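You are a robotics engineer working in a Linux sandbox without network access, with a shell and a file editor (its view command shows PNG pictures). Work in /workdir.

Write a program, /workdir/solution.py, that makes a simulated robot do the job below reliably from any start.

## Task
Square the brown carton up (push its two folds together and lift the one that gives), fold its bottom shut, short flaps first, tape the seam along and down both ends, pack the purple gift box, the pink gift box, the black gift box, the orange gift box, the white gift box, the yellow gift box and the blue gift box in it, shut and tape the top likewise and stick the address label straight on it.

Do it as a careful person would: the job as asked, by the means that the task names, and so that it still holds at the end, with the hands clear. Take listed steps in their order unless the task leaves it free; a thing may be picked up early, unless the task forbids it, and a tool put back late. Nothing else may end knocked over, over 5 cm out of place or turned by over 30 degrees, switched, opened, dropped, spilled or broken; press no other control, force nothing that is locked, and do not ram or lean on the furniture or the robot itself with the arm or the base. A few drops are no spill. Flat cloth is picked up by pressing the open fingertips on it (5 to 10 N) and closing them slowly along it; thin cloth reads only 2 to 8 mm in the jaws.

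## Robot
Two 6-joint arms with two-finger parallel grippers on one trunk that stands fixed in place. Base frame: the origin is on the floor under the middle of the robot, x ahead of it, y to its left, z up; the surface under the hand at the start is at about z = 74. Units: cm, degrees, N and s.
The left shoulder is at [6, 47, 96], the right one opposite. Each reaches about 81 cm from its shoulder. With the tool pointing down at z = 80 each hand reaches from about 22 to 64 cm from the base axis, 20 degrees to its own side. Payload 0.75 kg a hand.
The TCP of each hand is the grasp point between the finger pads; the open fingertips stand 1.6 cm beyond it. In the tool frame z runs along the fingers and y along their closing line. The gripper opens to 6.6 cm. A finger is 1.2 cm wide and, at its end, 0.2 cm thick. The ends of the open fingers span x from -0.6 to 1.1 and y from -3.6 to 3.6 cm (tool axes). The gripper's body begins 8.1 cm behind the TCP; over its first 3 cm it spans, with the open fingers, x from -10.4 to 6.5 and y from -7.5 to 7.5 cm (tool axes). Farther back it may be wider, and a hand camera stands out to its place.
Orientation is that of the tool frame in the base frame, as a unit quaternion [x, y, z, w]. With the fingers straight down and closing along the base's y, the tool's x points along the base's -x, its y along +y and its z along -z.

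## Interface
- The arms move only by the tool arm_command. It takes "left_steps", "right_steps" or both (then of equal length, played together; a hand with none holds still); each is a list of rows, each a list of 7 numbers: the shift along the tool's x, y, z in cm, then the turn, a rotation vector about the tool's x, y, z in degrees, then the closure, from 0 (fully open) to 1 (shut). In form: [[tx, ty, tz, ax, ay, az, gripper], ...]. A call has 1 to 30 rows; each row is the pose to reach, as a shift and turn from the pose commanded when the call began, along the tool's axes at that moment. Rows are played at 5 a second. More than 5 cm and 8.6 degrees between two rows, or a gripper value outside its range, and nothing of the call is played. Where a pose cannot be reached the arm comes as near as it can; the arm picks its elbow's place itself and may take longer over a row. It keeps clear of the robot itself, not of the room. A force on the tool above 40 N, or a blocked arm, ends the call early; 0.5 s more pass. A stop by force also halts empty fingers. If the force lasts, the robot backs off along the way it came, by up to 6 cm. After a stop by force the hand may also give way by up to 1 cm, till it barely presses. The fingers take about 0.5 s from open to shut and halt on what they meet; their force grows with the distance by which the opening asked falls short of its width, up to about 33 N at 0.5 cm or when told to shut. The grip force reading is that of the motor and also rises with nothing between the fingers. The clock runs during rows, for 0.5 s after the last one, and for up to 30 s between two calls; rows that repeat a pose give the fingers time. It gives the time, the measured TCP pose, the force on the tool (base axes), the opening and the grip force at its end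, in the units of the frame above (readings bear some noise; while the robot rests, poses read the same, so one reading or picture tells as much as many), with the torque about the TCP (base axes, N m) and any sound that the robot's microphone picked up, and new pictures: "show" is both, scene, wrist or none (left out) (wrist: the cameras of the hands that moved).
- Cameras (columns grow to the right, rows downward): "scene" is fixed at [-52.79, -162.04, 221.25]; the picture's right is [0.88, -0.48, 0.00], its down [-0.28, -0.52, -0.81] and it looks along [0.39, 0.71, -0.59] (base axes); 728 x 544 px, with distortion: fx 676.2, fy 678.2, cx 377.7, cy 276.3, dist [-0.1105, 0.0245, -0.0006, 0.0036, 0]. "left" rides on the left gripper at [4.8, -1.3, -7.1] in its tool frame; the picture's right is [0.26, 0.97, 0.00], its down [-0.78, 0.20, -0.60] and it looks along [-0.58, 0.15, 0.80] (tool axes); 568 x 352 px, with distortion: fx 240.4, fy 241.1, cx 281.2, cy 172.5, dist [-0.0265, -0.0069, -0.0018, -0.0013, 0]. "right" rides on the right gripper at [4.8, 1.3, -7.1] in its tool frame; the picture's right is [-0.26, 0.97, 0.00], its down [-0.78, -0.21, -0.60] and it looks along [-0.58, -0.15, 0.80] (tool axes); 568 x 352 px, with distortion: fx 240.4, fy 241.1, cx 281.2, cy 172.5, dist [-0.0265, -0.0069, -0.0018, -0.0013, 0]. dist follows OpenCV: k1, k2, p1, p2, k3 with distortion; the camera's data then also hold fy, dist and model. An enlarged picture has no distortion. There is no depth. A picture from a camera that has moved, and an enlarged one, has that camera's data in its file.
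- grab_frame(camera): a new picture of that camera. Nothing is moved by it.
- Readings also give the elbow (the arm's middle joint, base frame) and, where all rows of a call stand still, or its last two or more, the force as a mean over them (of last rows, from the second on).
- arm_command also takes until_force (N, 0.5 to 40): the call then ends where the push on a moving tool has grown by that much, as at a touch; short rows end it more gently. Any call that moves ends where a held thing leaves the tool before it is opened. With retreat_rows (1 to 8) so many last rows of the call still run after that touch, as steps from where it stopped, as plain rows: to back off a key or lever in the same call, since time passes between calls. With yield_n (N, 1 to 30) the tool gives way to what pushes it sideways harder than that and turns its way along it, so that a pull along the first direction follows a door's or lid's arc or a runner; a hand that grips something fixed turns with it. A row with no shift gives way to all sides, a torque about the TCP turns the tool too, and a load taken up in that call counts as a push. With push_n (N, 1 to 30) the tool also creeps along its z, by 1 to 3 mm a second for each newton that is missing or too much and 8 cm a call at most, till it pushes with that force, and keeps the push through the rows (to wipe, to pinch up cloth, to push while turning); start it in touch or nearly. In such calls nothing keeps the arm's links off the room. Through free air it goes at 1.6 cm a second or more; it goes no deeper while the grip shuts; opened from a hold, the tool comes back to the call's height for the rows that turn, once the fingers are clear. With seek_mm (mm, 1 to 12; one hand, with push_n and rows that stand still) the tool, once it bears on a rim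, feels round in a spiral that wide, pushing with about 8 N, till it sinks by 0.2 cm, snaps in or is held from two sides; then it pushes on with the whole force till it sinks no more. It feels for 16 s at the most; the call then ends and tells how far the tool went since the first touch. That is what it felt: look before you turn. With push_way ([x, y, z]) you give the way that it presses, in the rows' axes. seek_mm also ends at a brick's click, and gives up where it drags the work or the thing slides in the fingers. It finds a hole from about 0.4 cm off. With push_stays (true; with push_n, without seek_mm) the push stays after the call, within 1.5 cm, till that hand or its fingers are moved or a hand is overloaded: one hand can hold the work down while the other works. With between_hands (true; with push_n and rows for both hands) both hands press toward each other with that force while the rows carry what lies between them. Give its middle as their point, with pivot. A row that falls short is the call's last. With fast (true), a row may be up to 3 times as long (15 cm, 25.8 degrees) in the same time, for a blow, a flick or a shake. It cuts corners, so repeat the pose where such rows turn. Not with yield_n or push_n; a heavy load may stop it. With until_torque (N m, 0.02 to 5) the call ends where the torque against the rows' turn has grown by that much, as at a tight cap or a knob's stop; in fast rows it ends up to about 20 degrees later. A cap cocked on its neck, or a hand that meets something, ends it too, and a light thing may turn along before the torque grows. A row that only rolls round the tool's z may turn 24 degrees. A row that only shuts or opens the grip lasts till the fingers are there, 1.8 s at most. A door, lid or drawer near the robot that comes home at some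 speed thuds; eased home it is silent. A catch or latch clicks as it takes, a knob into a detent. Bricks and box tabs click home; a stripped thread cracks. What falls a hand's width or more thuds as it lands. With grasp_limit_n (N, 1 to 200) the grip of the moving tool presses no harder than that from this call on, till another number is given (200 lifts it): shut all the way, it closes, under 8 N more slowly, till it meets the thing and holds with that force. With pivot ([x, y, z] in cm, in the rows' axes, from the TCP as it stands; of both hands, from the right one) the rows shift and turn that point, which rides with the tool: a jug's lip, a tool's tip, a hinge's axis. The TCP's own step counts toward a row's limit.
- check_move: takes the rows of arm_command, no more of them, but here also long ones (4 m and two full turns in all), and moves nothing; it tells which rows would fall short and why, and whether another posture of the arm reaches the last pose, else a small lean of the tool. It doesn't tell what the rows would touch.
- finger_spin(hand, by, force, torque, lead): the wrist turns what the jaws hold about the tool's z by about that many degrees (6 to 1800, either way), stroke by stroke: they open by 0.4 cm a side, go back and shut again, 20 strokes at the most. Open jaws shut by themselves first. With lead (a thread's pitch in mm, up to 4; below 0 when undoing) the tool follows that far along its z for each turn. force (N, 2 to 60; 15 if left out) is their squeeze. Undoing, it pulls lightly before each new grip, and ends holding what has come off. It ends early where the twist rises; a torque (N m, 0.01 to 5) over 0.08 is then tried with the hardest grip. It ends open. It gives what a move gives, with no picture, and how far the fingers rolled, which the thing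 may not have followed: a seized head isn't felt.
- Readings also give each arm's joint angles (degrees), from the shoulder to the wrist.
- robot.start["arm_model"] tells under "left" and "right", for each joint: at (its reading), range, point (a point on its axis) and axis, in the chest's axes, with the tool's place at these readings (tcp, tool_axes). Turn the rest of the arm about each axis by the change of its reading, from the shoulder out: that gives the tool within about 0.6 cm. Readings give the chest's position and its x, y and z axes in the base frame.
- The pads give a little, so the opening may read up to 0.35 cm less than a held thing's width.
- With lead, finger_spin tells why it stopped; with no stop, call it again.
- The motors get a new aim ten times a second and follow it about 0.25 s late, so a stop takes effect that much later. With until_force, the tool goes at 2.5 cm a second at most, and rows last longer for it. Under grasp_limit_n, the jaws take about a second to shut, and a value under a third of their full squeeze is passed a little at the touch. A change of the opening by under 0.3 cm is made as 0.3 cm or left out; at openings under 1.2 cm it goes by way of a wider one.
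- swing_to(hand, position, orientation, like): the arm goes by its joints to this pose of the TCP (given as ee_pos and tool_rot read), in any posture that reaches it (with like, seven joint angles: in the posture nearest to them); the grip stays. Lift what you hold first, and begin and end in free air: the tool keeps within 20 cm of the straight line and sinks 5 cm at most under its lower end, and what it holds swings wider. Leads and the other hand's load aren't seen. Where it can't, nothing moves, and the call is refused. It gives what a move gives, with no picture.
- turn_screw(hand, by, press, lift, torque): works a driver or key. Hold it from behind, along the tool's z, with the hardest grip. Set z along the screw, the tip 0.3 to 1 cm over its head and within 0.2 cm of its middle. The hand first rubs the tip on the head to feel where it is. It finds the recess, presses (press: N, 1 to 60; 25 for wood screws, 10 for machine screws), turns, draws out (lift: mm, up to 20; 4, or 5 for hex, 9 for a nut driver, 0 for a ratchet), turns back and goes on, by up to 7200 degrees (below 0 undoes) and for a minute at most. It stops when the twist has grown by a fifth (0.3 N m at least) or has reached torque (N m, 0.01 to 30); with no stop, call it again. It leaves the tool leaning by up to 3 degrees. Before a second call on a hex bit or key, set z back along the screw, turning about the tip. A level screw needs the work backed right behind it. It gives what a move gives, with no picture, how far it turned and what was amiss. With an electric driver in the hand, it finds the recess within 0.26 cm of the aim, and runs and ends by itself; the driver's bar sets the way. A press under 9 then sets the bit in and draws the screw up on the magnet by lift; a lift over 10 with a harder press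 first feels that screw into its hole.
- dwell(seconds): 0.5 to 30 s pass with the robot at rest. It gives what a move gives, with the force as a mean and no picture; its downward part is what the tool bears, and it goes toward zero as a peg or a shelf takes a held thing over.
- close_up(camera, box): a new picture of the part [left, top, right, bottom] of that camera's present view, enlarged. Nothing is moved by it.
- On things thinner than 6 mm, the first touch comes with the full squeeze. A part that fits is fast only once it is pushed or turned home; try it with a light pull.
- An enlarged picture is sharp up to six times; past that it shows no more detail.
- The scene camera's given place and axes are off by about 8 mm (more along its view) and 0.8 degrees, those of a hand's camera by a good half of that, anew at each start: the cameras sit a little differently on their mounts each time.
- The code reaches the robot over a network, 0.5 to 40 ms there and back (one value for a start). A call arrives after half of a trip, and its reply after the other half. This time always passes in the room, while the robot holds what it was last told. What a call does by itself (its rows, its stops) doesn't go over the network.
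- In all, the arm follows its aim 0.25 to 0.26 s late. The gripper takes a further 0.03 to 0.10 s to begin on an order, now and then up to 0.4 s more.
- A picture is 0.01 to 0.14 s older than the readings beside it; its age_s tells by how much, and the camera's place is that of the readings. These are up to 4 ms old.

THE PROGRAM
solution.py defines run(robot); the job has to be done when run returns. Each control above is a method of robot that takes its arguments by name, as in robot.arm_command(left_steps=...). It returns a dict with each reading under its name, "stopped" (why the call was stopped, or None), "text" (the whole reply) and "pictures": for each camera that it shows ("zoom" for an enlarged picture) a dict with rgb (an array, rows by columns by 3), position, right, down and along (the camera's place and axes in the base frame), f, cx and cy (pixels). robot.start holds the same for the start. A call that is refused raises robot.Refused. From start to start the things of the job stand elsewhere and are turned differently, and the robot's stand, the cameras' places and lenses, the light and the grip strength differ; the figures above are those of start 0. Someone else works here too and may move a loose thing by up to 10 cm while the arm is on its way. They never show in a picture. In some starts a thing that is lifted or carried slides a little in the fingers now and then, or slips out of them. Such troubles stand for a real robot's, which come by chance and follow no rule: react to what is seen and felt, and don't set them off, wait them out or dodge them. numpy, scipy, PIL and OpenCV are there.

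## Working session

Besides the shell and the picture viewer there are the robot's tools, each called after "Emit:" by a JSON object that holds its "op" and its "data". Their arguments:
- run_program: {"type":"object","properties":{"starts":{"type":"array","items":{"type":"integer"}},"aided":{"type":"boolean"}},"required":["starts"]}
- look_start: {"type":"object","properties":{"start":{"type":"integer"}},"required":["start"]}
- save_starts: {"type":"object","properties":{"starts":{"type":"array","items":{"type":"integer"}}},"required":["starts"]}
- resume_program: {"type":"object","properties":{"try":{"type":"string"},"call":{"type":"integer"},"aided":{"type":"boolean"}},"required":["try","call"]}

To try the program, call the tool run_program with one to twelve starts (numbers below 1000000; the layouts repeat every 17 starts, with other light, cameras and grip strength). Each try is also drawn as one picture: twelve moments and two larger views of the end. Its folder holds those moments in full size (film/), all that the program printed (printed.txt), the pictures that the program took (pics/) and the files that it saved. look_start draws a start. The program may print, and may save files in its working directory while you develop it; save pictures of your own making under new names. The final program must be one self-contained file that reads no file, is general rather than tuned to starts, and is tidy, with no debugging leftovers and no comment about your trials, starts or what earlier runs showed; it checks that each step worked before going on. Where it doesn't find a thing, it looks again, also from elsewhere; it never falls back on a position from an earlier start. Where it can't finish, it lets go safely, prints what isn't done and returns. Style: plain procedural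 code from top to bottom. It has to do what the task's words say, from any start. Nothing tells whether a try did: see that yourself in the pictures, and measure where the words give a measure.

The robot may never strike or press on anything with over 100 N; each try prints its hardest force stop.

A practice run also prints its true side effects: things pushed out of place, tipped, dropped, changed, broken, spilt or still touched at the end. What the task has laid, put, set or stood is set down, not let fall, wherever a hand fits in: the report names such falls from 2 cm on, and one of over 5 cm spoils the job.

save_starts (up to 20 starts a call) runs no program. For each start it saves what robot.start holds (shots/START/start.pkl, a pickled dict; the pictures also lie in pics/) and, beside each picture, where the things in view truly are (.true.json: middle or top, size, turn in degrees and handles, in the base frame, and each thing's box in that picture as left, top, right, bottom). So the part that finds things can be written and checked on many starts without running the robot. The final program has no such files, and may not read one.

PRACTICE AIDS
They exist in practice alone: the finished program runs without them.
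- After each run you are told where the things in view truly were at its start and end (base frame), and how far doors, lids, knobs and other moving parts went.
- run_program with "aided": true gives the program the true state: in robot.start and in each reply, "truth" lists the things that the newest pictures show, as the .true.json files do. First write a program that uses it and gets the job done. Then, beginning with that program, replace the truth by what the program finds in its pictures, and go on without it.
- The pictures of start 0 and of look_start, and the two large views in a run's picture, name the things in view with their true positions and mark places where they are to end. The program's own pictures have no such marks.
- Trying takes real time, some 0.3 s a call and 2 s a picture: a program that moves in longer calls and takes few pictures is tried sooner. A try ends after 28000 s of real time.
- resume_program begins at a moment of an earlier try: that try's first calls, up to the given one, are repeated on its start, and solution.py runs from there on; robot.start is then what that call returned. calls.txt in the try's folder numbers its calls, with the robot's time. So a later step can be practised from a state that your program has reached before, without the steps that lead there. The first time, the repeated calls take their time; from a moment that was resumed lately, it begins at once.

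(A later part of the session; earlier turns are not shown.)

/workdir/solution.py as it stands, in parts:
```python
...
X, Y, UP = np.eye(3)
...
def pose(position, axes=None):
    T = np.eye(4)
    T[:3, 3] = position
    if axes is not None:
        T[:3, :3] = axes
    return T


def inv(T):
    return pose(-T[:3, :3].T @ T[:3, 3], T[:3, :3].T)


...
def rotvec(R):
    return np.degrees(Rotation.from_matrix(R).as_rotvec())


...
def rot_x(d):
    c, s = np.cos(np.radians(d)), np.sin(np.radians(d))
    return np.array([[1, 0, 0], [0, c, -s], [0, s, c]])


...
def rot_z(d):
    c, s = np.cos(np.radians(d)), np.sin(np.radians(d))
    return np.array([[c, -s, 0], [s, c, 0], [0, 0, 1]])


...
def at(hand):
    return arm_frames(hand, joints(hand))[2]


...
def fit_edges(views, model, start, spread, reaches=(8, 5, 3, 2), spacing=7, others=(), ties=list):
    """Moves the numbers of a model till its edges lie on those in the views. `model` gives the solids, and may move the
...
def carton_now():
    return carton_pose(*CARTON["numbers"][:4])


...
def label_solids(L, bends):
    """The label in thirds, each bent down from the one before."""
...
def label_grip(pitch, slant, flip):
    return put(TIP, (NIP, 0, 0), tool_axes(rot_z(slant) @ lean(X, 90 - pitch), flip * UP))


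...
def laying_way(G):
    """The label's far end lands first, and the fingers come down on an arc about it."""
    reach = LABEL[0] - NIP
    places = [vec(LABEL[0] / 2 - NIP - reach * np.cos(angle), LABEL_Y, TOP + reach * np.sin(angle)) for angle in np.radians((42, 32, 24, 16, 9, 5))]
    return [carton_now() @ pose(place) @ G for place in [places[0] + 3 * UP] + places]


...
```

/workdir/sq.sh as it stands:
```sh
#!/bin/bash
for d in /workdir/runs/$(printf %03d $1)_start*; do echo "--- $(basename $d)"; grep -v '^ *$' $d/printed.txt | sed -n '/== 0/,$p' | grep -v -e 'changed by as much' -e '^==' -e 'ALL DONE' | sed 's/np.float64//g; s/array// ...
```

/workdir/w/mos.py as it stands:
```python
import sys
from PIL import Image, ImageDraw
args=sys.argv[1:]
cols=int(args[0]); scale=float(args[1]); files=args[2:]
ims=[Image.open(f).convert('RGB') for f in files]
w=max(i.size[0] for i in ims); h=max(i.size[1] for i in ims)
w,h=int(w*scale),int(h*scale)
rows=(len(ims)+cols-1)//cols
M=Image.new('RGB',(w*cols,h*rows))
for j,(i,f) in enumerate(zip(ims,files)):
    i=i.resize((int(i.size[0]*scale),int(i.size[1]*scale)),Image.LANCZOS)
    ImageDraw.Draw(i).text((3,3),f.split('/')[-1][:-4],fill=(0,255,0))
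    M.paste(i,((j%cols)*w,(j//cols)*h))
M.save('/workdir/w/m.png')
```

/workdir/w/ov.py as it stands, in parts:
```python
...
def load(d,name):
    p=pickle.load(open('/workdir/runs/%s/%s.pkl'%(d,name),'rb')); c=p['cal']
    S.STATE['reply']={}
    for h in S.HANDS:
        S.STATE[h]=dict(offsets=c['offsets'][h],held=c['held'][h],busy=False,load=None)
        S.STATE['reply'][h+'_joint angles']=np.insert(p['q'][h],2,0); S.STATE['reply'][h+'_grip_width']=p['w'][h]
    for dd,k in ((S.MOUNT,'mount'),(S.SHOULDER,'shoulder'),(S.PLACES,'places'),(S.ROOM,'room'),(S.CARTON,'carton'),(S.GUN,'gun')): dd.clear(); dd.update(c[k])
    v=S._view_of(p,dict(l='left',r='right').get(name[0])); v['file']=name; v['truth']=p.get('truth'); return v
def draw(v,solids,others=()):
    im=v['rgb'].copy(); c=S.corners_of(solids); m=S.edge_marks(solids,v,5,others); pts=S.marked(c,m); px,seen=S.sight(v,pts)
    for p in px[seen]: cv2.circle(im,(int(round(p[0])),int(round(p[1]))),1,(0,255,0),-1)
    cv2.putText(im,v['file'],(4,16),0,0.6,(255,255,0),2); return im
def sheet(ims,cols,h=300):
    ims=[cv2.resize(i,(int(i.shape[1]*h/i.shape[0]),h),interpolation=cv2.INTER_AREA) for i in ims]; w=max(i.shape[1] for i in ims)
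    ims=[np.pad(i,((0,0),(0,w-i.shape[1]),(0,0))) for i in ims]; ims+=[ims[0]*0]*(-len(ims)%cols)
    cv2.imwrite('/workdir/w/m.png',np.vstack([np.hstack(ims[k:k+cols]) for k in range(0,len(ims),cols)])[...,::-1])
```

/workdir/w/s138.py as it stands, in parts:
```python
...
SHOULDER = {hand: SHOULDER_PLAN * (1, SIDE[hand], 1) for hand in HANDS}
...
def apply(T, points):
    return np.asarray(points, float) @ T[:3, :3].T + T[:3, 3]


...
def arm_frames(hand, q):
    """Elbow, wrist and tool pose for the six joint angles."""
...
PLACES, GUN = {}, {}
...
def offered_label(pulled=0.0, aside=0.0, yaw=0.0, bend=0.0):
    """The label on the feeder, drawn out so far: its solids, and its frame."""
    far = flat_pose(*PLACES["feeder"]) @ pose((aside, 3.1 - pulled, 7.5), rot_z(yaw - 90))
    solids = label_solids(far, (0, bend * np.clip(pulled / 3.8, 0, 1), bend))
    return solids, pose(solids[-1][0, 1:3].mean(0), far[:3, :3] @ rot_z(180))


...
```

View /workdir/w/m.png

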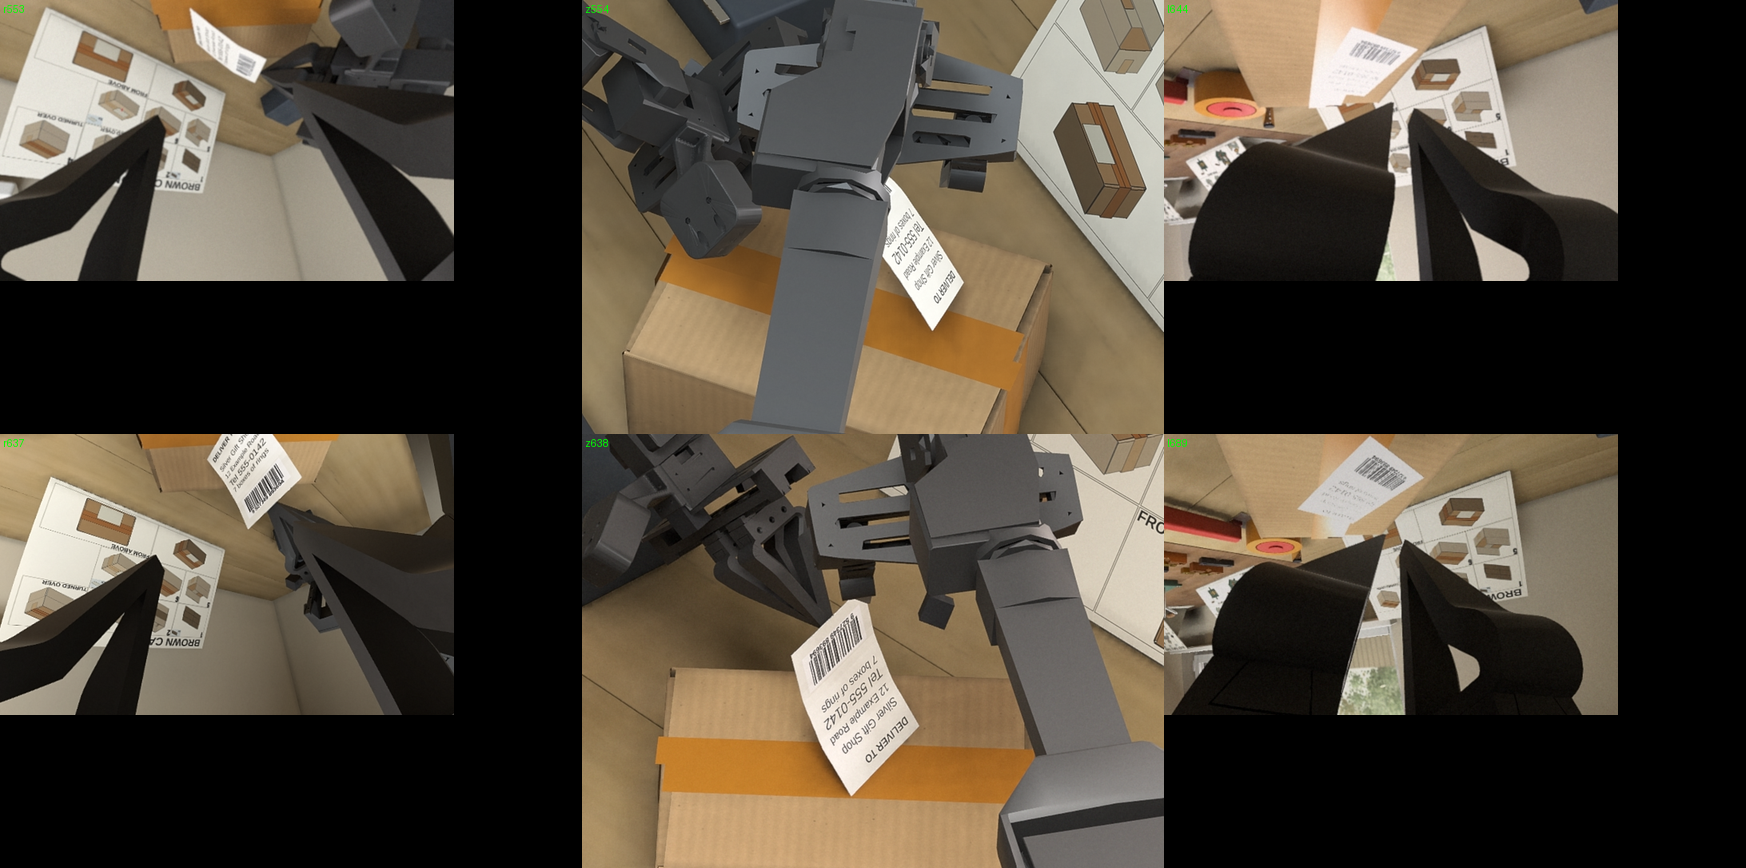

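```bash
cd /workdir && cat w/ov.py; cat src/vision.py
```

```text
"""ov.py RUNDIR 'model code' names... : overlay of solids on saved views -> w/m.png"""
import sys,pickle,numpy as np,cv2
sys.path.insert(0,'/workdir'); import solution as S
def load(d,name):
    p=pickle.load(open('/workdir/runs/%s/%s.pkl'%(d,name),'rb')); c=p['cal']
    S.STATE['reply']={}
    for h in S.HANDS:
        S.STATE[h]=dict(offsets=c['offsets'][h],held=c['held'][h],busy=False,load=None)
        S.STATE['reply'][h+'_joint angles']=np.insert(p['q'][h],2,0); S.STATE['reply'][h+'_grip_width']=p['w'][h]
    for dd,k in ((S.MOUNT,'mount'),(S.SHOULDER,'shoulder'),(S.PLACES,'places'),(S.ROOM,'room'),(S.CARTON,'carton'),(S.GUN,'gun')): dd.clear(); dd.update(c[k])
    v=S._view_of(p,dict(l='left',r='right').get(name[0])); v['file']=name; v['truth']=p.get('truth'); return v
def draw(v,solids,others=()):
    im=v['rgb'].copy(); c=S.corners_of(solids); m=S.edge_marks(solids,v,5,others); pts=S.marked(c,m); px,seen=S.sight(v,pts)
    for p in px[seen]: cv2.circle(im,(int(round(p[0])),int(round(p[1]))),1,(0,255,0),-1)
    cv2.putText(im,v['file'],(4,16),0,0.6,(255,255,0),2); return im
def sheet(ims,cols,h=300):
    ims=[cv2.resize(i,(int(i.shape[1]*h/i.shape[0]),h),interpolation=cv2.INTER_AREA) for i in ims]; w=max(i.shape[1] for i in ims)
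    ims=[np.pad(i,((0,0),(0,w-i.shape[1]),(0,0))) for i in ims]; ims+=[ims[0]*0]*(-len(ims)%cols)
    cv2.imwrite('/workdir/w/m.png',np.vstack([np.hstack(ims[k:k+cols]) for k in range(0,len(ims),cols)])[...,::-1])


# ---------------------------------------------------------------- pictures and solids

MOUNT = {}


def view_of(picture, hand=None):
    """A picture with its camera, and how far off the arms are in each part of it."""
    view = dict(rgb=picture["rgb"], tone=np.sqrt(cv2.GaussianBlur(picture["rgb"].astype(np.float32), (0, 0), 0.7)), hand=hand,
                given=pose(picture["position"], np.column_stack([picture["right"], picture["down"], picture["along"]])),
                focal=vec(picture["f"], picture.get("fy", picture["f"])), centre=vec(picture["cx"], picture["cy"]),
                dist=np.asarray(picture.get("dist", np.zeros(5)), float), motors=hand and motor_angles(hand))
    view["eye"] = eye_of(view)
    balls = np.vstack([arm_balls(side, joints(side)) for side in HANDS])
    centres, grid = balls[:, :3] - view["eye"][:3, 3], np.indices(view["rgb"][::4, ::4].shape[:2])[::-1]
    ranges = np.linalg.norm(centres, axis=1)
    ahead = rays(view, grid.reshape(2, -1).T * 4 + 1.5) @ centres.T
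    hit = (ahead > 0) & (ranges ** 2 - ahead ** 2 < balls[:, 3] ** 2) & (ranges > balls[:, 3] + 2.5)
    view["arms"] = np.where(hit, ahead, 999).min(1).reshape(grid.shape[1:])
    return view


def eye_of(view):
    """Where the camera of this view truly was, as far as is known."""
    hand = view["hand"]
    if hand is None:
        return MOUNT["scene"] @ view["given"]
    return arm_frames(hand, view["motors"] + STATE[hand]["offsets"])[2] @ MOUNT[hand]


def mount_cameras():
    MOUNT["scene"] = np.eye(4)
    for hand in HANDS:
        s = SIDE[hand]
        MOUNT[hand] = pose((4.8, -1.3 * s, -7.1), tool_axes((-0.576, 0.153 * s, 0.803), (-0.776, 0.205 * s, -0.596)))


def project(view, points):
    local = apply(inv(view["eye"]), np.atleast_2d(points))
    x, y = np.clip(local[:, :2] / np.maximum(local[:, 2:], 0.1), -1.7, 1.7).T
    k1, k2, p1, p2, k3 = view["dist"]
    r2 = x * x + y * y
    gain = 1 + r2 * (k1 + r2 * (k2 + r2 * k3))
    bent = np.column_stack([x * gain + 2 * p1 * x * y + p2 * (r2 + 2 * x * x), y * gain + p1 * (r2 + 2 * y * y) + 2 * p2 * x * y])
    return bent * view["focal"] + view["centre"]


def rays(view, pixels):
    matrix = np.array([[view["focal"][0], 0, view["centre"][0]], [0, view["focal"][1], view["centre"][1]], [0, 0, 1]])
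    flat = cv2.undistortPoints(np.asarray(pixels, float).reshape(-1, 1, 2), matrix, view["dist"])[:, 0]
    lines = np.column_stack([flat, np.ones(len(flat))]) @ view["eye"][:3, :3].T
    return lines / np.linalg.norm(lines, axis=1)[:, None]


def sight(view, points):
    """The pixels of these points, and which of them lie in the picture and clear of the arms."""
    pixels, offsets = project(view, points), np.atleast_2d(points) - view["eye"][:3, 3]
    size = vec(*view["rgb"].shape[1::-1])
    inside = (pixels > 3).all(1) & (pixels < size - 4).all(1) & (offsets @ view["eye"][:3, 2] > 1)
    pixels = pixels * inside[:, None]
    return pixels, inside & (np.linalg.norm(offsets, axis=1) < view["arms"][pixels[:, 1].astype(int) // 4, pixels[:, 0].astype(int) // 4])


def sample(image, pixels):
    grid = pixels.reshape(-1, pixels.shape[-2], 2).astype(np.float32)
    values = cv2.remap(image, grid[..., 0], grid[..., 1], cv2.INTER_LINEAR, borderMode=cv2.BORDER_REPLICATE)
    return values.reshape(pixels.shape[:-1] + image.shape[2:])


def faces_of(solid):
    """Outward normals and offsets: the sides, then the lower and the upper face."""
    low, high = solid
    cap = np.cross(low[1] - low[0], low[2] - low[1])
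    normals = np.vstack([np.cross(np.roll(low, -1, 0) - low, high - low), -cap, cap])
    normals /= np.linalg.norm(normals, axis=1)[:, None]
    return normals, (normals * np.vstack([low, low[0], high[0]])).sum(1)


def hidden(points, eye, solids, skin=0.06):
    """Which points lie behind these solids."""
    out = np.zeros(len(points), bool)
    for solid in solids:
        normals, offsets = faces_of(solid)
        start, rate = normals @ eye - offsets + skin, (points - eye) @ normals.T
        cross = -start / np.where(np.abs(rate) < 1e-9, 1e-9, rate)
        enter = np.where(rate < 0, cross, 0).max(1)
        out |= np.maximum(enter, 0) < np.where(rate >= 0, cross, 1).min(1).clip(max=1)
    return out


def edge_marks(solids, view, spacing, others=()):
    """Marks along the edges that show: the two corners (counted through all solids) that each lies between, and how far along."""
    eye, marks, first = view["eye"][:3, 3], [], 0
    for solid in solids:
        normals, offsets = faces_of(solid)
        seen, k = normals @ eye > offsets, solid.shape[1]
        for i in range(k):
            j = (i + 1) % k
            for a, b, shows in ((i, j, seen[i] or seen[k]), (k + i, k + j, seen[i] or seen[k + 1]),
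                                (j, k + j, seen[i] != seen[j] if k > 8 else seen[i] or seen[j])):
                if shows:
                    marks.append((first + a, first + b))
        first += 2 * k
    corners, pairs = corners_of(solids), np.array(marks)
    lengths = np.linalg.norm(project(view, corners[pairs[:, 0]]) - project(view, corners[pairs[:, 1]]), axis=1)
    counts = np.clip(np.round(lengths / spacing), lengths > spacing / 4, 40).astype(int)
    pairs, shares = np.repeat(pairs, counts, 0), np.concatenate([(np.arange(n) + 0.5) / max(n, 1) for n in counts])
    points = marked(corners, (pairs, shares))
    keep = ~hidden(points, eye, list(solids) + list(others))
    return pairs[keep], shares[keep]


def corners_of(solids):
    return np.concatenate([solid.reshape(-1, 3) for solid in solids])


def marked(corners, marks, further=0.0):
    pairs, shares = marks
    return corners[pairs[:, 0]] + (shares[:, None] + further) * (corners[pairs[:, 1]] - corners[pairs[:, 0]])


def edge_profiles(view, corners, marks, reach):
    """For each mark its pixel, the edge's normal there, and the colour contrast at steps along that normal."""
    pixels = project(view, marked(corners, marks))
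    along = project(view, marked(corners, marks, 0.01)) - pixels
    along /= np.maximum(np.linalg.norm(along, axis=1), 1e-9)[:, None]
    normals, steps = along[:, ::-1] * (1, -1), np.arange(-reach - 1, reach + 1.01, 0.5)
    lines = pixels[:, None] + normals[:, None] * steps[None, :, None]
    tones = sum(sample(view["tone"], lines + along[:, None] * k) for k in (-1.5, 0, 1.5)) / 3
    return pixels, normals, steps[1:-1], np.linalg.norm(tones[:, 2:] - tones[:, :-2], axis=2)


def match_edges(view, corners, marks, reach):
    """For each mark the nearest strong edge in the picture: a pixel on it, its normal and how much it counts."""
    pixels, normals, steps, contrast = edge_profiles(view, corners, marks, reach)
    peaks = (contrast[:, 1:-1] >= contrast[:, 2:]) & (contrast[:, 1:-1] >= contrast[:, :-2])
    merit = peaks * np.sqrt(contrast[:, 1:-1]) * np.exp(-0.7 * (steps[1:-1] / reach) ** 2)
    best, rows = merit.argmax(1) + 1, np.arange(len(pixels))
    before, peak, after = (contrast[rows, best + k] for k in (-1, 0, 1))
    shift = steps[best] + np.clip(0.25 * (before - after) / np.minimum(before - 2 * peak + after, -1e-6), -0.5, 0.5)
    return pixels + normals * shift[:, None], normals, np.clip((peak - 0.12) / 0.4, 0, 1) * (merit.max(1) > 0)


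def improve(misses, x, start, spread, trust, widths):
    """One robust step of least squares from x, with `start` and `spread` as what is known beforehand.
    Returns the new numbers, their standard errors and the misses that are left."""
    miss = misses(x)
    slopes = np.column_stack([(misses(x + 0.01 * step) - miss) / 0.01 for step in np.diag(spread)])
    change = np.zeros(len(x))
    for width in widths:
        weights = trust / (1 + ((miss + slopes @ change) / width) ** 2) ** 2 / 4
        stiffness = slopes.T @ (slopes * weights[:, None]) + np.eye(len(x))
        change = -np.linalg.solve(stiffness, slopes.T @ (weights * miss) + (x - start) / spread)
    return x + change * spread, np.sqrt(np.diag(np.linalg.inv(stiffness))) * spread, miss + slopes @ change


def fit_edges(views, model, start, spread, reaches=(8, 5, 3, 2), spacing=7, others=(), ties=list):
    """Moves the numbers of a model till its edges lie on those in the views. `model` gives the solids, and may move the
    views' cameras; `ties` gives further misses. Returns the numbers, their standard errors and the share of the marks that found an edge."""
    x, spread = np.array(start, float), np.asarray(spread, float)
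    eyes = [view["eye"] for view in views]
    for reach in reaches:
        solids, found = model(x), []
        corners = corners_of(solids)
        for view, eye in zip(views, eyes):
            placed = dict(view, eye=eye)
            marks = edge_marks(solids, placed, spacing, others)
            seen = sight(placed, marked(corners, marks))[1]
            if seen.any():
                marks = marks[0][seen], marks[1][seen]
                found.append((view, marks, *match_edges(placed, corners, marks, reach)))
        if not found:
            return x, spread, 0.0

        def misses(numbers):
            moved = corners_of(model(numbers))
            return np.concatenate([((project(view, marked(moved, marks)) - pixels) * normals).sum(1)
                                   for view, marks, pixels, normals, _ in found] + [ties()])

        trust = np.concatenate([item[4] for item in found] + [np.ones(len(ties()))])
        widths = np.geomspace(max(reach, 3 * np.median(np.abs(misses(x)))), max(0.7, reach / 5), 7)
        x, errors, left = improve(misses, x, start, spread, trust, widths)
        model(x)
        eyes = [view["eye"] for view in views]
    return x, errors, np.mean((np.abs(left) < 1.2) & (trust > 0.3))


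def edge_maps(tone, slack):
    """How strong an edge there is within `slack` pixels, from 0 to 255, for each of eight directions across it."""
    dx, dy = (cv2.Sobel(cv2.GaussianBlur(tone, (0, 0), 0.6), -1, *order) / 8 for order in ((1, 0), (0, 1)))
    xx, xy, yy = (np.einsum("ijk,ijk->ij", a, b) for a, b in ((dx, dx), (dx, dy), (dy, dy)))
    across = [np.sqrt(np.abs(xx * c * c + 2 * xy * c * s + yy * s * s))
              for c, s, _ in (heading(22.5 * k).tolist() for k in range(8))]
    clear = (np.maximum(across[k] - 1.5 * across[k - 4] - 0.03, 0) for k in range(8))
    kernel = cv2.getStructuringElement(cv2.MORPH_ELLIPSE, (2 * slack + 1,) * 2)
    return np.array([cv2.GaussianBlur(cv2.dilate((255 * c / (c + 0.15)).astype(np.uint8), kernel), (0, 0), 0.5 * slack + 0.3) for c in clear])


def sectors_of(along):
    return np.round(np.arctan2(along[:, 0], -along[:, 1]) / np.pi * 8).astype(int) % 8


def scale_at(view, point):
    """Pixels to a centimetre at this point."""
    return view["focal"][0] / max(5.0, (point - view["eye"][:3, 3]) @ view["eye"][:3, 2])


def edge_scores(view, maps, solids, moves, spacing, others):
    """For each of these shifts of the solids, the summed strength of the picture's edges at theirs; and the number of marks."""
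    corners = corners_of(solids)
    marks = edge_marks(solids, view, spacing, others)
    points = marked(corners, marks)
    sectors = sectors_of(project(view, marked(corners, marks, 0.01)) - project(view, points))
    pixels, seen = sight(view, (points + moves[:, None]).reshape(-1, 3))
    columns, rows = np.round(pixels).astype(int).T
    strengths = maps[np.tile(sectors, len(moves)), rows, columns] / 255
    return ((strengths - 0.2) * seen).reshape(len(moves), -1).sum(1), len(points)


def disc(reach, step):
    line = np.arange(-np.floor(reach / step), np.floor(reach / step) + 1) * step
    return np.array([(x, y, 0) for x in line for y in line if np.hypot(x, y) <= reach])


def search(views, model, guesses, reach, step=0.4, others=()):
    """Tries each guess at the model's numbers, shifted over the table within reach. Gives the best numbers and their score."""
    moves, shapes, sums, counts = disc(reach, step), [model(*guess) for guess in guesses], 0.0, 1.0
    for view in views:
        pixels = step * scale_at(view, shapes[0][0][1, 0])
        maps = edge_maps(view["tone"], int(round(pixels / 2)))
        scores = [edge_scores(view, maps, solids, moves, max(5.0, 2 * pixels), others) for solids in shapes]
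        sums, counts = sums + np.array([score for score, _ in scores]), counts + np.array([[count] for _, count in scores])
    k, m = np.unravel_index(np.argmax(sums / counts), sums.shape)
    return vec(*(guesses[k][:2] + moves[m, :2]), *guesses[k][2:]), (sums / counts)[k, m]


def varied(numbers, index, changes):
    return [numbers + change * np.eye(len(numbers))[index] for change in changes]


def nudge(numbers):
    """The pose of a shift and a rotation vector."""
    return pose(numbers[:3], from_rotvec(numbers[3:6]))


def flat_pose(x, y, yaw, z=TABLE):
    return pose((x, y, z), rot_z(yaw))
```

```bash
cd /workdir && cat > w/lab1.py <<'E'
import sys,glob,os,re; sys.path.insert(0,'/workdir/w'); from ov import *
np.set_printoptions(precision=1,suppress=True,linewidth=200)
from solution import vec,pose,rot_z,rot_x,UP,inv,apply
ims=[]
for d in sys.argv[1:]:
    fs=sorted((int(os.path.basename(f)[1:-4]),os.path.basename(f)[:-4]) for f in glob.glob('runs/%s/[rz][0-9]*.pkl'%d))
    # the held-label pair: last r,z pair before the inspections after pressing
    ck=max(int(f.split('ck')[-1][:-4]) for f in glob.glob('runs/%s/ck*.pkl'%d) if pickle.load(open(f,'rb'))['extra'].get('step')==11)
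    r=next(n for k,n in fs if k>ck and n[0]=='r' and pickle.load(open('runs/%s/%s.pkl'%(d,n),'rb'))['w']['left']<0.3)
    views=[load(d,r),load(d,'z%03d'%(int(r[1:])+1))]
    T=S.at('left'); C=S.carton_now()
    styles=[(p,s,f) for s in (0,-20,20,-35,35) for p in (22,30,40) for f in (1,-1)]
    style=min(styles,key=lambda st:np.linalg.norm(S.rotvec(S.laying_way(S.label_grip(*st))[0][:3,:3].T@T[:3,:3])))
    L=T@inv(S.label_grip(0,*style[1:]))
    slid=lambda x:pose((x[0],x[1],0),rot_z(x[2]))
    model=lambda x:S.label_solids(L@slid(x)@pose(x[5]*UP,rot_x(x[6])),(x[3],x[4],x[4]/2))
    old=max((S.fit_edges(views,model,(0,0,yaw,0,12,0,0),(0.7,0.7,6,3,8,0.4,3),(16,10,6,4,3,2)) for yaw in (0,-10,10)),key=lambda f:f[2])
    fits=sorted((S.fit_edges(views,model,(0,0,yaw,0,b,0,0),(0.7,0.7,8,6,10,0.5,6),(24,16,10,6,4,3,2)) for yaw in range(-40,41,10) for b in (5,20)),key=lambda f:-f[2])
    print(d,r,style,'old',old[0],round(old[2],2),'new',[(f[0],round(f[2],2)) for f in fits[:2]])
    ims+=[draw(v,model(x[0])) for x in (old,fits[0]) for v in views]
sheet(ims,4,330)
E
OMP_NUM_THREADS=1 python3 w/lab1.py 135_start301 135_start308 135_start304 2>&1 | sed 's/np.float64//g; s/array//g'
```

```text
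135_start301 r553 (40, 35, 1) old [ 0.5 -0.3  2.2  0.7 12.1 -0.   1.7] 0.61 new [(([ 1.3, -0.5, -5.1, -0.2,  9.4,  0.1,  0.4]), (0.79)), (([ 1.5, -0.4, -0.8,  1.3, 10.7,  0.1,  1.6]), (0.64))]
135_start308 r637 (40, -35, 1) old [ 0.  -0.1 -6.2  0.8 20.4  0.1 -0.4] 0.38 new [(([  0.9,   0.1, -33.4,  40. , -16. ,   0.8,  -0.1]), (0.78)), (([  0.9,   0.1, -33.5,  40.2, -16.5,   0.8,  -0.1]), (0.78))]
135_start304 r614 (40, -20, 1) old [-0.2 -0.4 -2.7 -0.3 10.5  0.5  0.4] 0.57 new [(([-0.2, -0.5, -2.5,  0.2, 10.3,  0.6,  0.4]), (0.58)), (([-0.2, -0.5, -2.6, -0.2, 10.7,  0.6,  0.4]), (0.58))]
```

View /workdir/w/m.png

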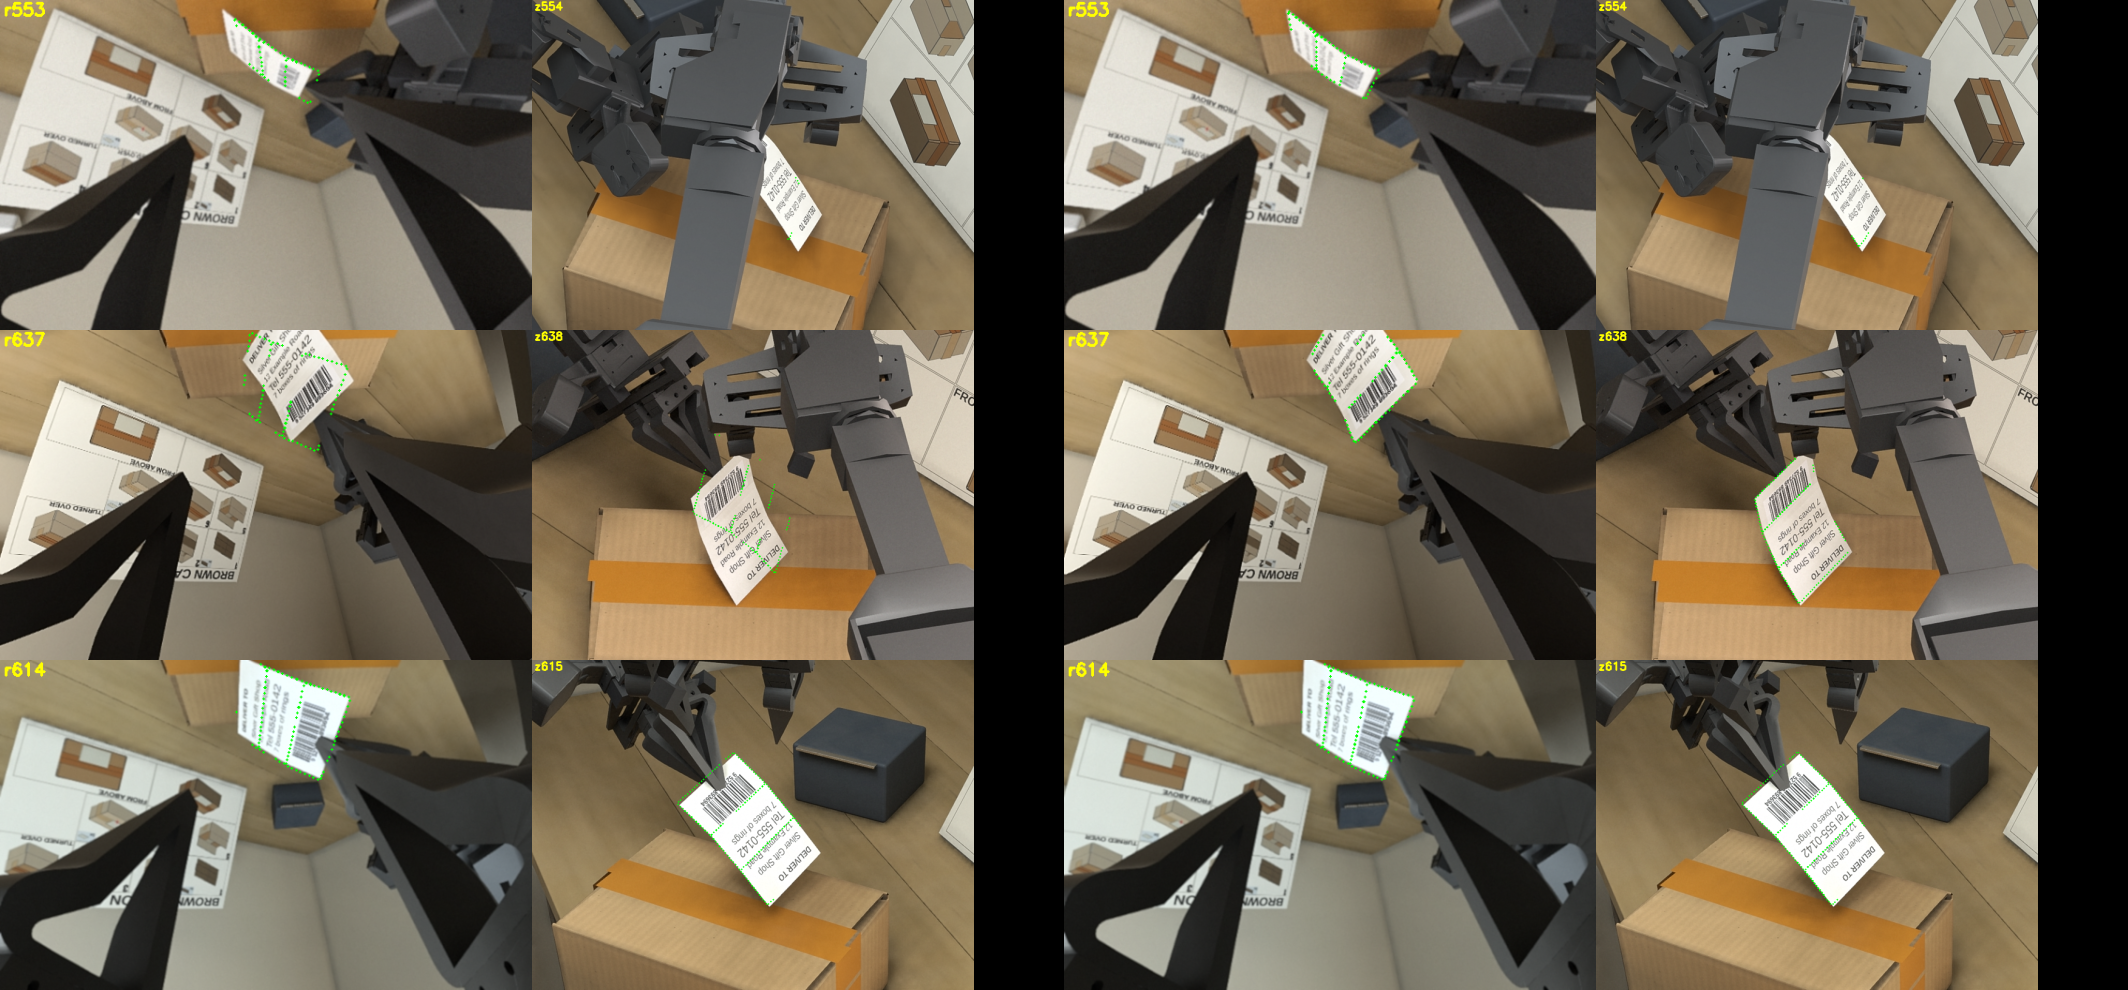

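```bash
cd /workdir && OMP_NUM_THREADS=1 python3 w/lab1.py $(cd runs; ls -d 135_* 123_*) 2>&1 | sed 's/np.float64//g; s/array//g; s/[()]//g; s/  */ /g' | cut -c1-190; a=runs/135_start301; b=runs/135_start308; c=runs/135_start304; ls $c/[lz]60*.png; python3 w/mos.py 4 0.7 $a/l542.png $a/z543.png $b/l624.png $b/z625.png
```

```text
123_start200 r532 22, 0, 1 old [-0.5 -0.3 -1.1 -0.7 11.2 0.2 -0. ] 0.74 new [[-0.5, -0.3, -1.1, -0.6, 11. , 0.2, -0.1], 0.76, [-0.5, -0.3, -1. , -0.4, 11. , 0.3, -0. ], 0.76]
123_start201 r656 22, 0, 1 old [-0.4 -0.5 -1.3 -0.5 11.3 0.2 -0.7] 0.76 new [[-0.4, -0.5, -1.3, -1.5, 12.2, 0.2, -0.7], 0.75, [-0.4, -0.5, -1.2, -1.6, 12.4, 0.3, -0.7], 0.73]
123_start202 r598 40, 0, 1 old [-0.1 0.2 0.5 0.6 10.7 -0.4 0.7] 0.58 new [[ 0.1, 0.4, 0. , 0. , 10.6, -0.7, 2.7], 0.78, [ 0. , 0.3, 0.6, -0.1, 11.5, -0.6, 2.3], 0.77]
123_start203 r547 22, 0, 1 old [-0.2 0. -0.5 -0.2 10.9 0.1 1. ] 0.52 new [[ -1. , 0.3, 15.2, 1.3, 13.1, 0.2, -10.7], 0.48, [-0.1, -0.1, 3.1, 3.1, 14. , 0.3, 1.4], 0.47]
123_start204 r560 40, 0, 1 old [-0.1 -0.1 0.5 0.6 11.2 -0.2 1.1] 0.89 new [[-0.1, -0.1, 0.6, 0.2, 11.8, -0.2, 1.4], 0.9, [-0.1, -0.1, 0.9, 0.4, 11.8, -0.2, 1.6], 0.9]
123_start205 r574 22, 0, 1 old [-0.2 -0.5 -0.5 -0.3 13.6 0.5 -0.1] 0.64 new [[-0.2, -0.5, -0.5, -0.4, 13.8, 0.5, -0.1], 0.64, [-0.2, -0.5, -0.5, -0.4, 13.7, 0.5, -0.1], 0.64]
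123_start206 r587 40, -35, 1 old [ 0.9 0. 0. 4.1 24.1 -0.2 1.1] 0.71 new [[ 1. , 0.1, -0.7, 9.9, 17.9, -0. , 3.3], 0.86, [ 1. , 0.1, -0.6, 9.8, 18. , -0. , 2.9], 0.82]
123_start207 r542 22, 0, 1 old [-0.3 0.3 -0.7 -0.2 13.3 -0.2 0.8] 0.64 new [[-0.3, 0.3, -0.8, -0.4, 13.5, -0.2, 0.9], 0.65, [-0.3, 0.3, -0.8, -0.5, 13.5, -0.2, 0.9], 0.64]
123_start208 r706 22, 0, 1 old [-0. 0. -0.5 -0.2 13.6 0.2 0.3] 0.5 new [[-0.2, 0.6, -0.6, -0.9, 15.3, -0.5, 1. ], 0.53, [ 0. , 0.2, -1.9, -1.4, 12.5, -0. , 0.2], 0.49]
Traceback most recent call last:
 File "/workdir/w/lab1.py", line 8, in <module>
 ck=maxintf.split'ck'[-1][:-4] for f in glob.glob'runs/%s/ck*.pkl'%d if pickle.loadopenf,'rb'['extra'].get'step'==11
ValueError: max iterable argument is empty
runs/135_start304/l602.png
runs/135_start304/z603.png
```

View /workdir/w/m.png

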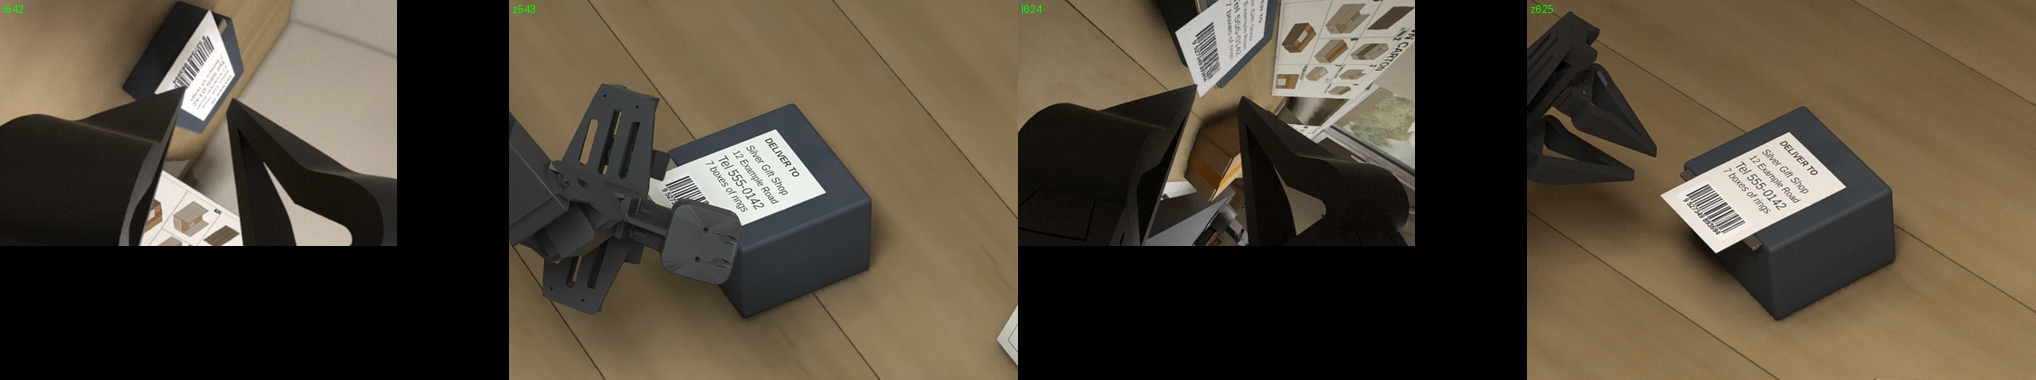

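```bash
cd /workdir && OMP_NUM_THREADS=1 python3 w/lab1.py $(cd runs; ls -d 135_*) 2>&1 | sed 's/np.float64//g; s/array//g; s/[()]//g; s/  */ /g' | cut -c1-150; cat > w/lab2.py <<'E'
import sys,glob,os,pickle,numpy as np
sys.path.insert(0,'/workdir'); import solution as S
np.set_printoptions(precision=1,suppress=True,linewidth=200)
for d in sys.argv[1:]:
    log=pickle.load(open('runs/%s/log.pkl'%d,'rb'))
    ck=max(int(f.split('ck')[-1][:-4]) for f in glob.glob('runs/%s/ck*.pkl'%d) if pickle.load(open(f,'rb'))['extra'].get('step')==11)
    c=pickle.load(open('runs/%s/ck%d.pkl'%(d,ck),'rb')); S.SHOULDER.update(c['cal']['shoulder']); S.PLACES.update(c['cal']['places'])
    L=S.offered_label()[1]; print(d,'feeder',S.PLACES['feeder'])
    for e in [e for e in log if e[7]>ck and e[0]=='left'][:5]:
        G,A=(S.arm_frames('left',q)[2] for q in (e[1],e[3]))
        print('  ',e[7],'goal tip',S.apply(S.inv(L)@G,S.TIP),'at',S.apply(S.inv(L)@A,S.TIP),'q',e[1].round(),'F',e[5])
E
python3 w/lab2.py 135_start301 135_start308 123_start206 135_start304 135_start300
```

```text
135_start300 r565 22, 0, 1 old [ 0.1 -0.4 -0.3 -0.2 13.3 0.4 -0.1] 0.66 new [[ 0.1, -0.4, -0.3, -0.1, 13.2, 0.4, -0.1], 0.66, [ 0.1, -0.4, -0.2, -0. ,
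135_start301 r553 40, 35, 1 old [ 0.5 -0.3 2.2 0.7 12.1 -0. 1.7] 0.61 new [[ 1.3, -0.5, -5.1, -0.2, 9.4, 0.1, 0.4], 0.79, [ 1.5, -0.4, -0.8, 1.3, 10.7
135_start302 r565 22, 0, 1 old [-0.2 -0. -0.2 0.6 12.6 -0. -0.1] 0.63 new [[-0.2, -0. , -0.2, 1. , 12.1, -0. , -0.1], 0.63, [-0.2, -0. , -0.2, 0.4, 13
135_start303 r573 22, 0, 1 old [ 0. -0.9 0.2 -0.1 13.3 0.7 0.9] 0.56 new [[ 0.1, -1. , 0.1, -0.2, 13.5, 0.7, 0.9], 0.58, [ 0.1, -1. , 0.1, 0.3, 12.8, 
135_start304 r614 40, -20, 1 old [-0.2 -0.4 -2.7 -0.3 10.5 0.5 0.4] 0.57 new [[-0.2, -0.5, -2.5, 0.2, 10.3, 0.6, 0.4], 0.58, [-0.2, -0.5, -2.6, -0.2, 
135_start305 r546 22, 0, 1 old [-0.3 -0.3 -0.8 -0.6 11.4 0.4 -1.4] 0.78 new [[-0.3, -0.3, -0.8, -0.7, 11.4, 0.4, -1.6], 0.78, [-0.1, -0.2, 1.1, 3.6, 1
135_start306 r634 40, 0, 1 old [ 0.4 -0.4 -0.3 0.4 11.2 -0.2 0.7] 0.88 new [[ 0.4, -0.4, -0.2, -0. , 11.8, -0.2, 0.8], 0.87, [ 0.4, -0.4, -0.1, 0.1, 1
135_start307 r638 22, 0, 1 old [-0.2 0.1 1.2 1.1 14.3 0. 1.5] 0.7 new [[-0.6, -0.2, -0.8, -2.1, 12.6, 0.4, -1.1], 0.81, [-0.5, -0.2, -0.7, -1.1, 11.6,
135_start308 r637 40, -35, 1 old [ 0. -0.1 -6.2 0.8 20.4 0.1 -0.4] 0.38 new [[ 0.9, 0.1, -33.4, 40. , -16. , 0.8, -0.1], 0.78, [ 0.9, 0.1, -33.5, 40.2
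135_start309 r579 22, 0, 1 old [-0.5 -0.1 -1.1 -1.5 12. 0.4 0.2] 0.58 new [[-0.5, -0.2, -1. , -1.3, 11.6, 0.4, 0.2], 0.61, [-0.5, -0.1, -1.1, -1.4, 11
135_start301 feeder [ 48.7  31.1 -90. ]
   544 goal tip [-1.7 -2.2  0. ] at [-1.8 -2.1  0.1] q [ 55.  24. 123. -66.  57.  50.] F [1.0, -1.0, 2.0]
   545 goal tip [1.6 0.1 0. ] at [ 1.4  0.  -0. ] q [ 48.  25. 123. -71.  54.  48.] F [-7.6, 3.5, 3.8]
   547 goal tip [-4.4  0.1  1. ] at [-4.3  0.2  1.1] q [ 57.  19. 131. -66.  57.  53.] F [3.8, -3.0, -3.7]
   548 goal tip [-8.9  0.1  4. ] at [-8.8  0.2  4.1] q [ 64.  11. 135. -59.  62.  51.] F [3.0, -3.8, -3.2]
   549 goal tip [-7.4  0.1 12. ] at [-7.5  0.2 11.9] q [ 62.  -1. 129. -54.  71.  34.] F [-0.8, 0.6, -3.7]
135_start308 feeder [  48.6   33.8 -102.1]
   626 goal tip [-1.7  2.3  0. ] at [-1.7  2.4  0.1] q [ -9.  12. 149. -72. -42. -67.] F [1.4, 0.8, 2.6]
   627 goal tip [1.5 0.  0. ] at [1.4 0.  0. ] q [ -1.  15. 144. -67. -38. -64.] F [-8.0, 2.4, 2.9]
   632 goal tip [-4.5  0.   1. ] at [-4.5  0.   0.8] q [ -5.   6. 156. -68. -41. -68.] F [4.1, -0.3, -4.8]
   633 goal tip [-9.   0.1  4. ] at [-9.  0.  4.] q [-10.  -9. 163. -82. -41. -56.] F [5.3, -0.8, -4.1]
   634 goal tip [-7.5  0.1 12. ] at [-7.4  0.1 11.9] q [  -8.  -27.  154. -112.  -43.  -14.] F [1.7, 0.0, -5.3]
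123_start206 feeder [  48.6   33.9 -102.1]
   579 goal tip [-1.7  2.3  0. ] at [-1.8  2.4  0.2] q [ -9.  13. 149. -72. -42. -67.] F [2.0, -0.3, 3.1]
   580 goal tip [1.5 0.  0. ] at [ 1.4 -0.   0.1] q [ -1.  15. 144. -67. -38. -65.] F [-4.6, 0.6, 3.3]
   582 goal tip [-4.5  0.   1. ] at [-4.5  0.   0.8] q [ -5.   7. 156. -67. -41. -69.] F [4.8, -0.2, -4.6]
   583 goal tip [-9.  0.  4.] at [-8.9 -0.1  3.9] q [-10.  -9. 163. -82. -41. -56.] F [4.3, 0.9, -3.8]
   584 goal tip [-7.5  0.  12. ] at [-7.5  0.1 11.8] q [  -8.  -27.  154. -112.  -43.  -14.] F [1.4, 0.4, -5.1]
135_start304 feeder [ 63.3  27.2 -52. ]
   604 goal tip [-2.2  1.3  0. ] at [-2.1  1.2  0.2] q [ 43.  38.  96. -73.  45.  26.] F [0.7, -1.4, 2.4]
   605 goal tip [ 1.5 -0.   0. ] at [ 1.5 -0.  -0.1] q [ 39.  41.  90. -72.  43.  21.] F [-6.8, 3.9, 2.2]
   607 goal tip [-4.5 -0.   1. ] at [-4.4 -0.   1. ] q [ 46.  38.  93. -69.  48.  24.] F [5.5, -5.3, -3.5]
   608 goal tip [-9.  -0.1  4. ] at [-8.8 -0.2  3.9] q [ 52.  34.  93. -64.  53.  21.] F [4.3, -5.4, -3.8]
   609 goal tip [-7.5 -0.  12. ] at [-7.4 -0.  11.7] q [ 50.  26.  90. -57.  58.   8.] F [-0.2, 1.2, -3.8]
135_start300 feeder [ 53.7  34.5 -83.5]
   553 goal tip [-2.4  0.   0. ] at [-2.5  0.1  0.1] q [  43.   29.  144. -128.   64.   84.] F [-2.1, 1.5, 3.1]
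   554 goal tip [1.6 0.  0. ] at [ 1.6 -0.1  0.1] q [  37.   30.  138. -133.   60.   81.] F [-3.1, 2.0, 2.4]
   556 goal tip [-4.4  0.   1. ] at [-4.3  0.2  0.9] q [  47.   26.  147. -124.   64.   84.] F [2.1, -1.2, -5.8]
   557 goal tip [-8.9  0.1  4. ] at [-8.9  0.2  3.9] q [  58.   17.  153. -112.   64.   79.] F [2.3, -3.1, -5.7]
   558 goal tip [-7.4  0.1 12. ] at [-7.4  0.  11.9] q [  54.   -4.  150. -102.   55.   54.] F [0.2, -0.1, -4.2]
```

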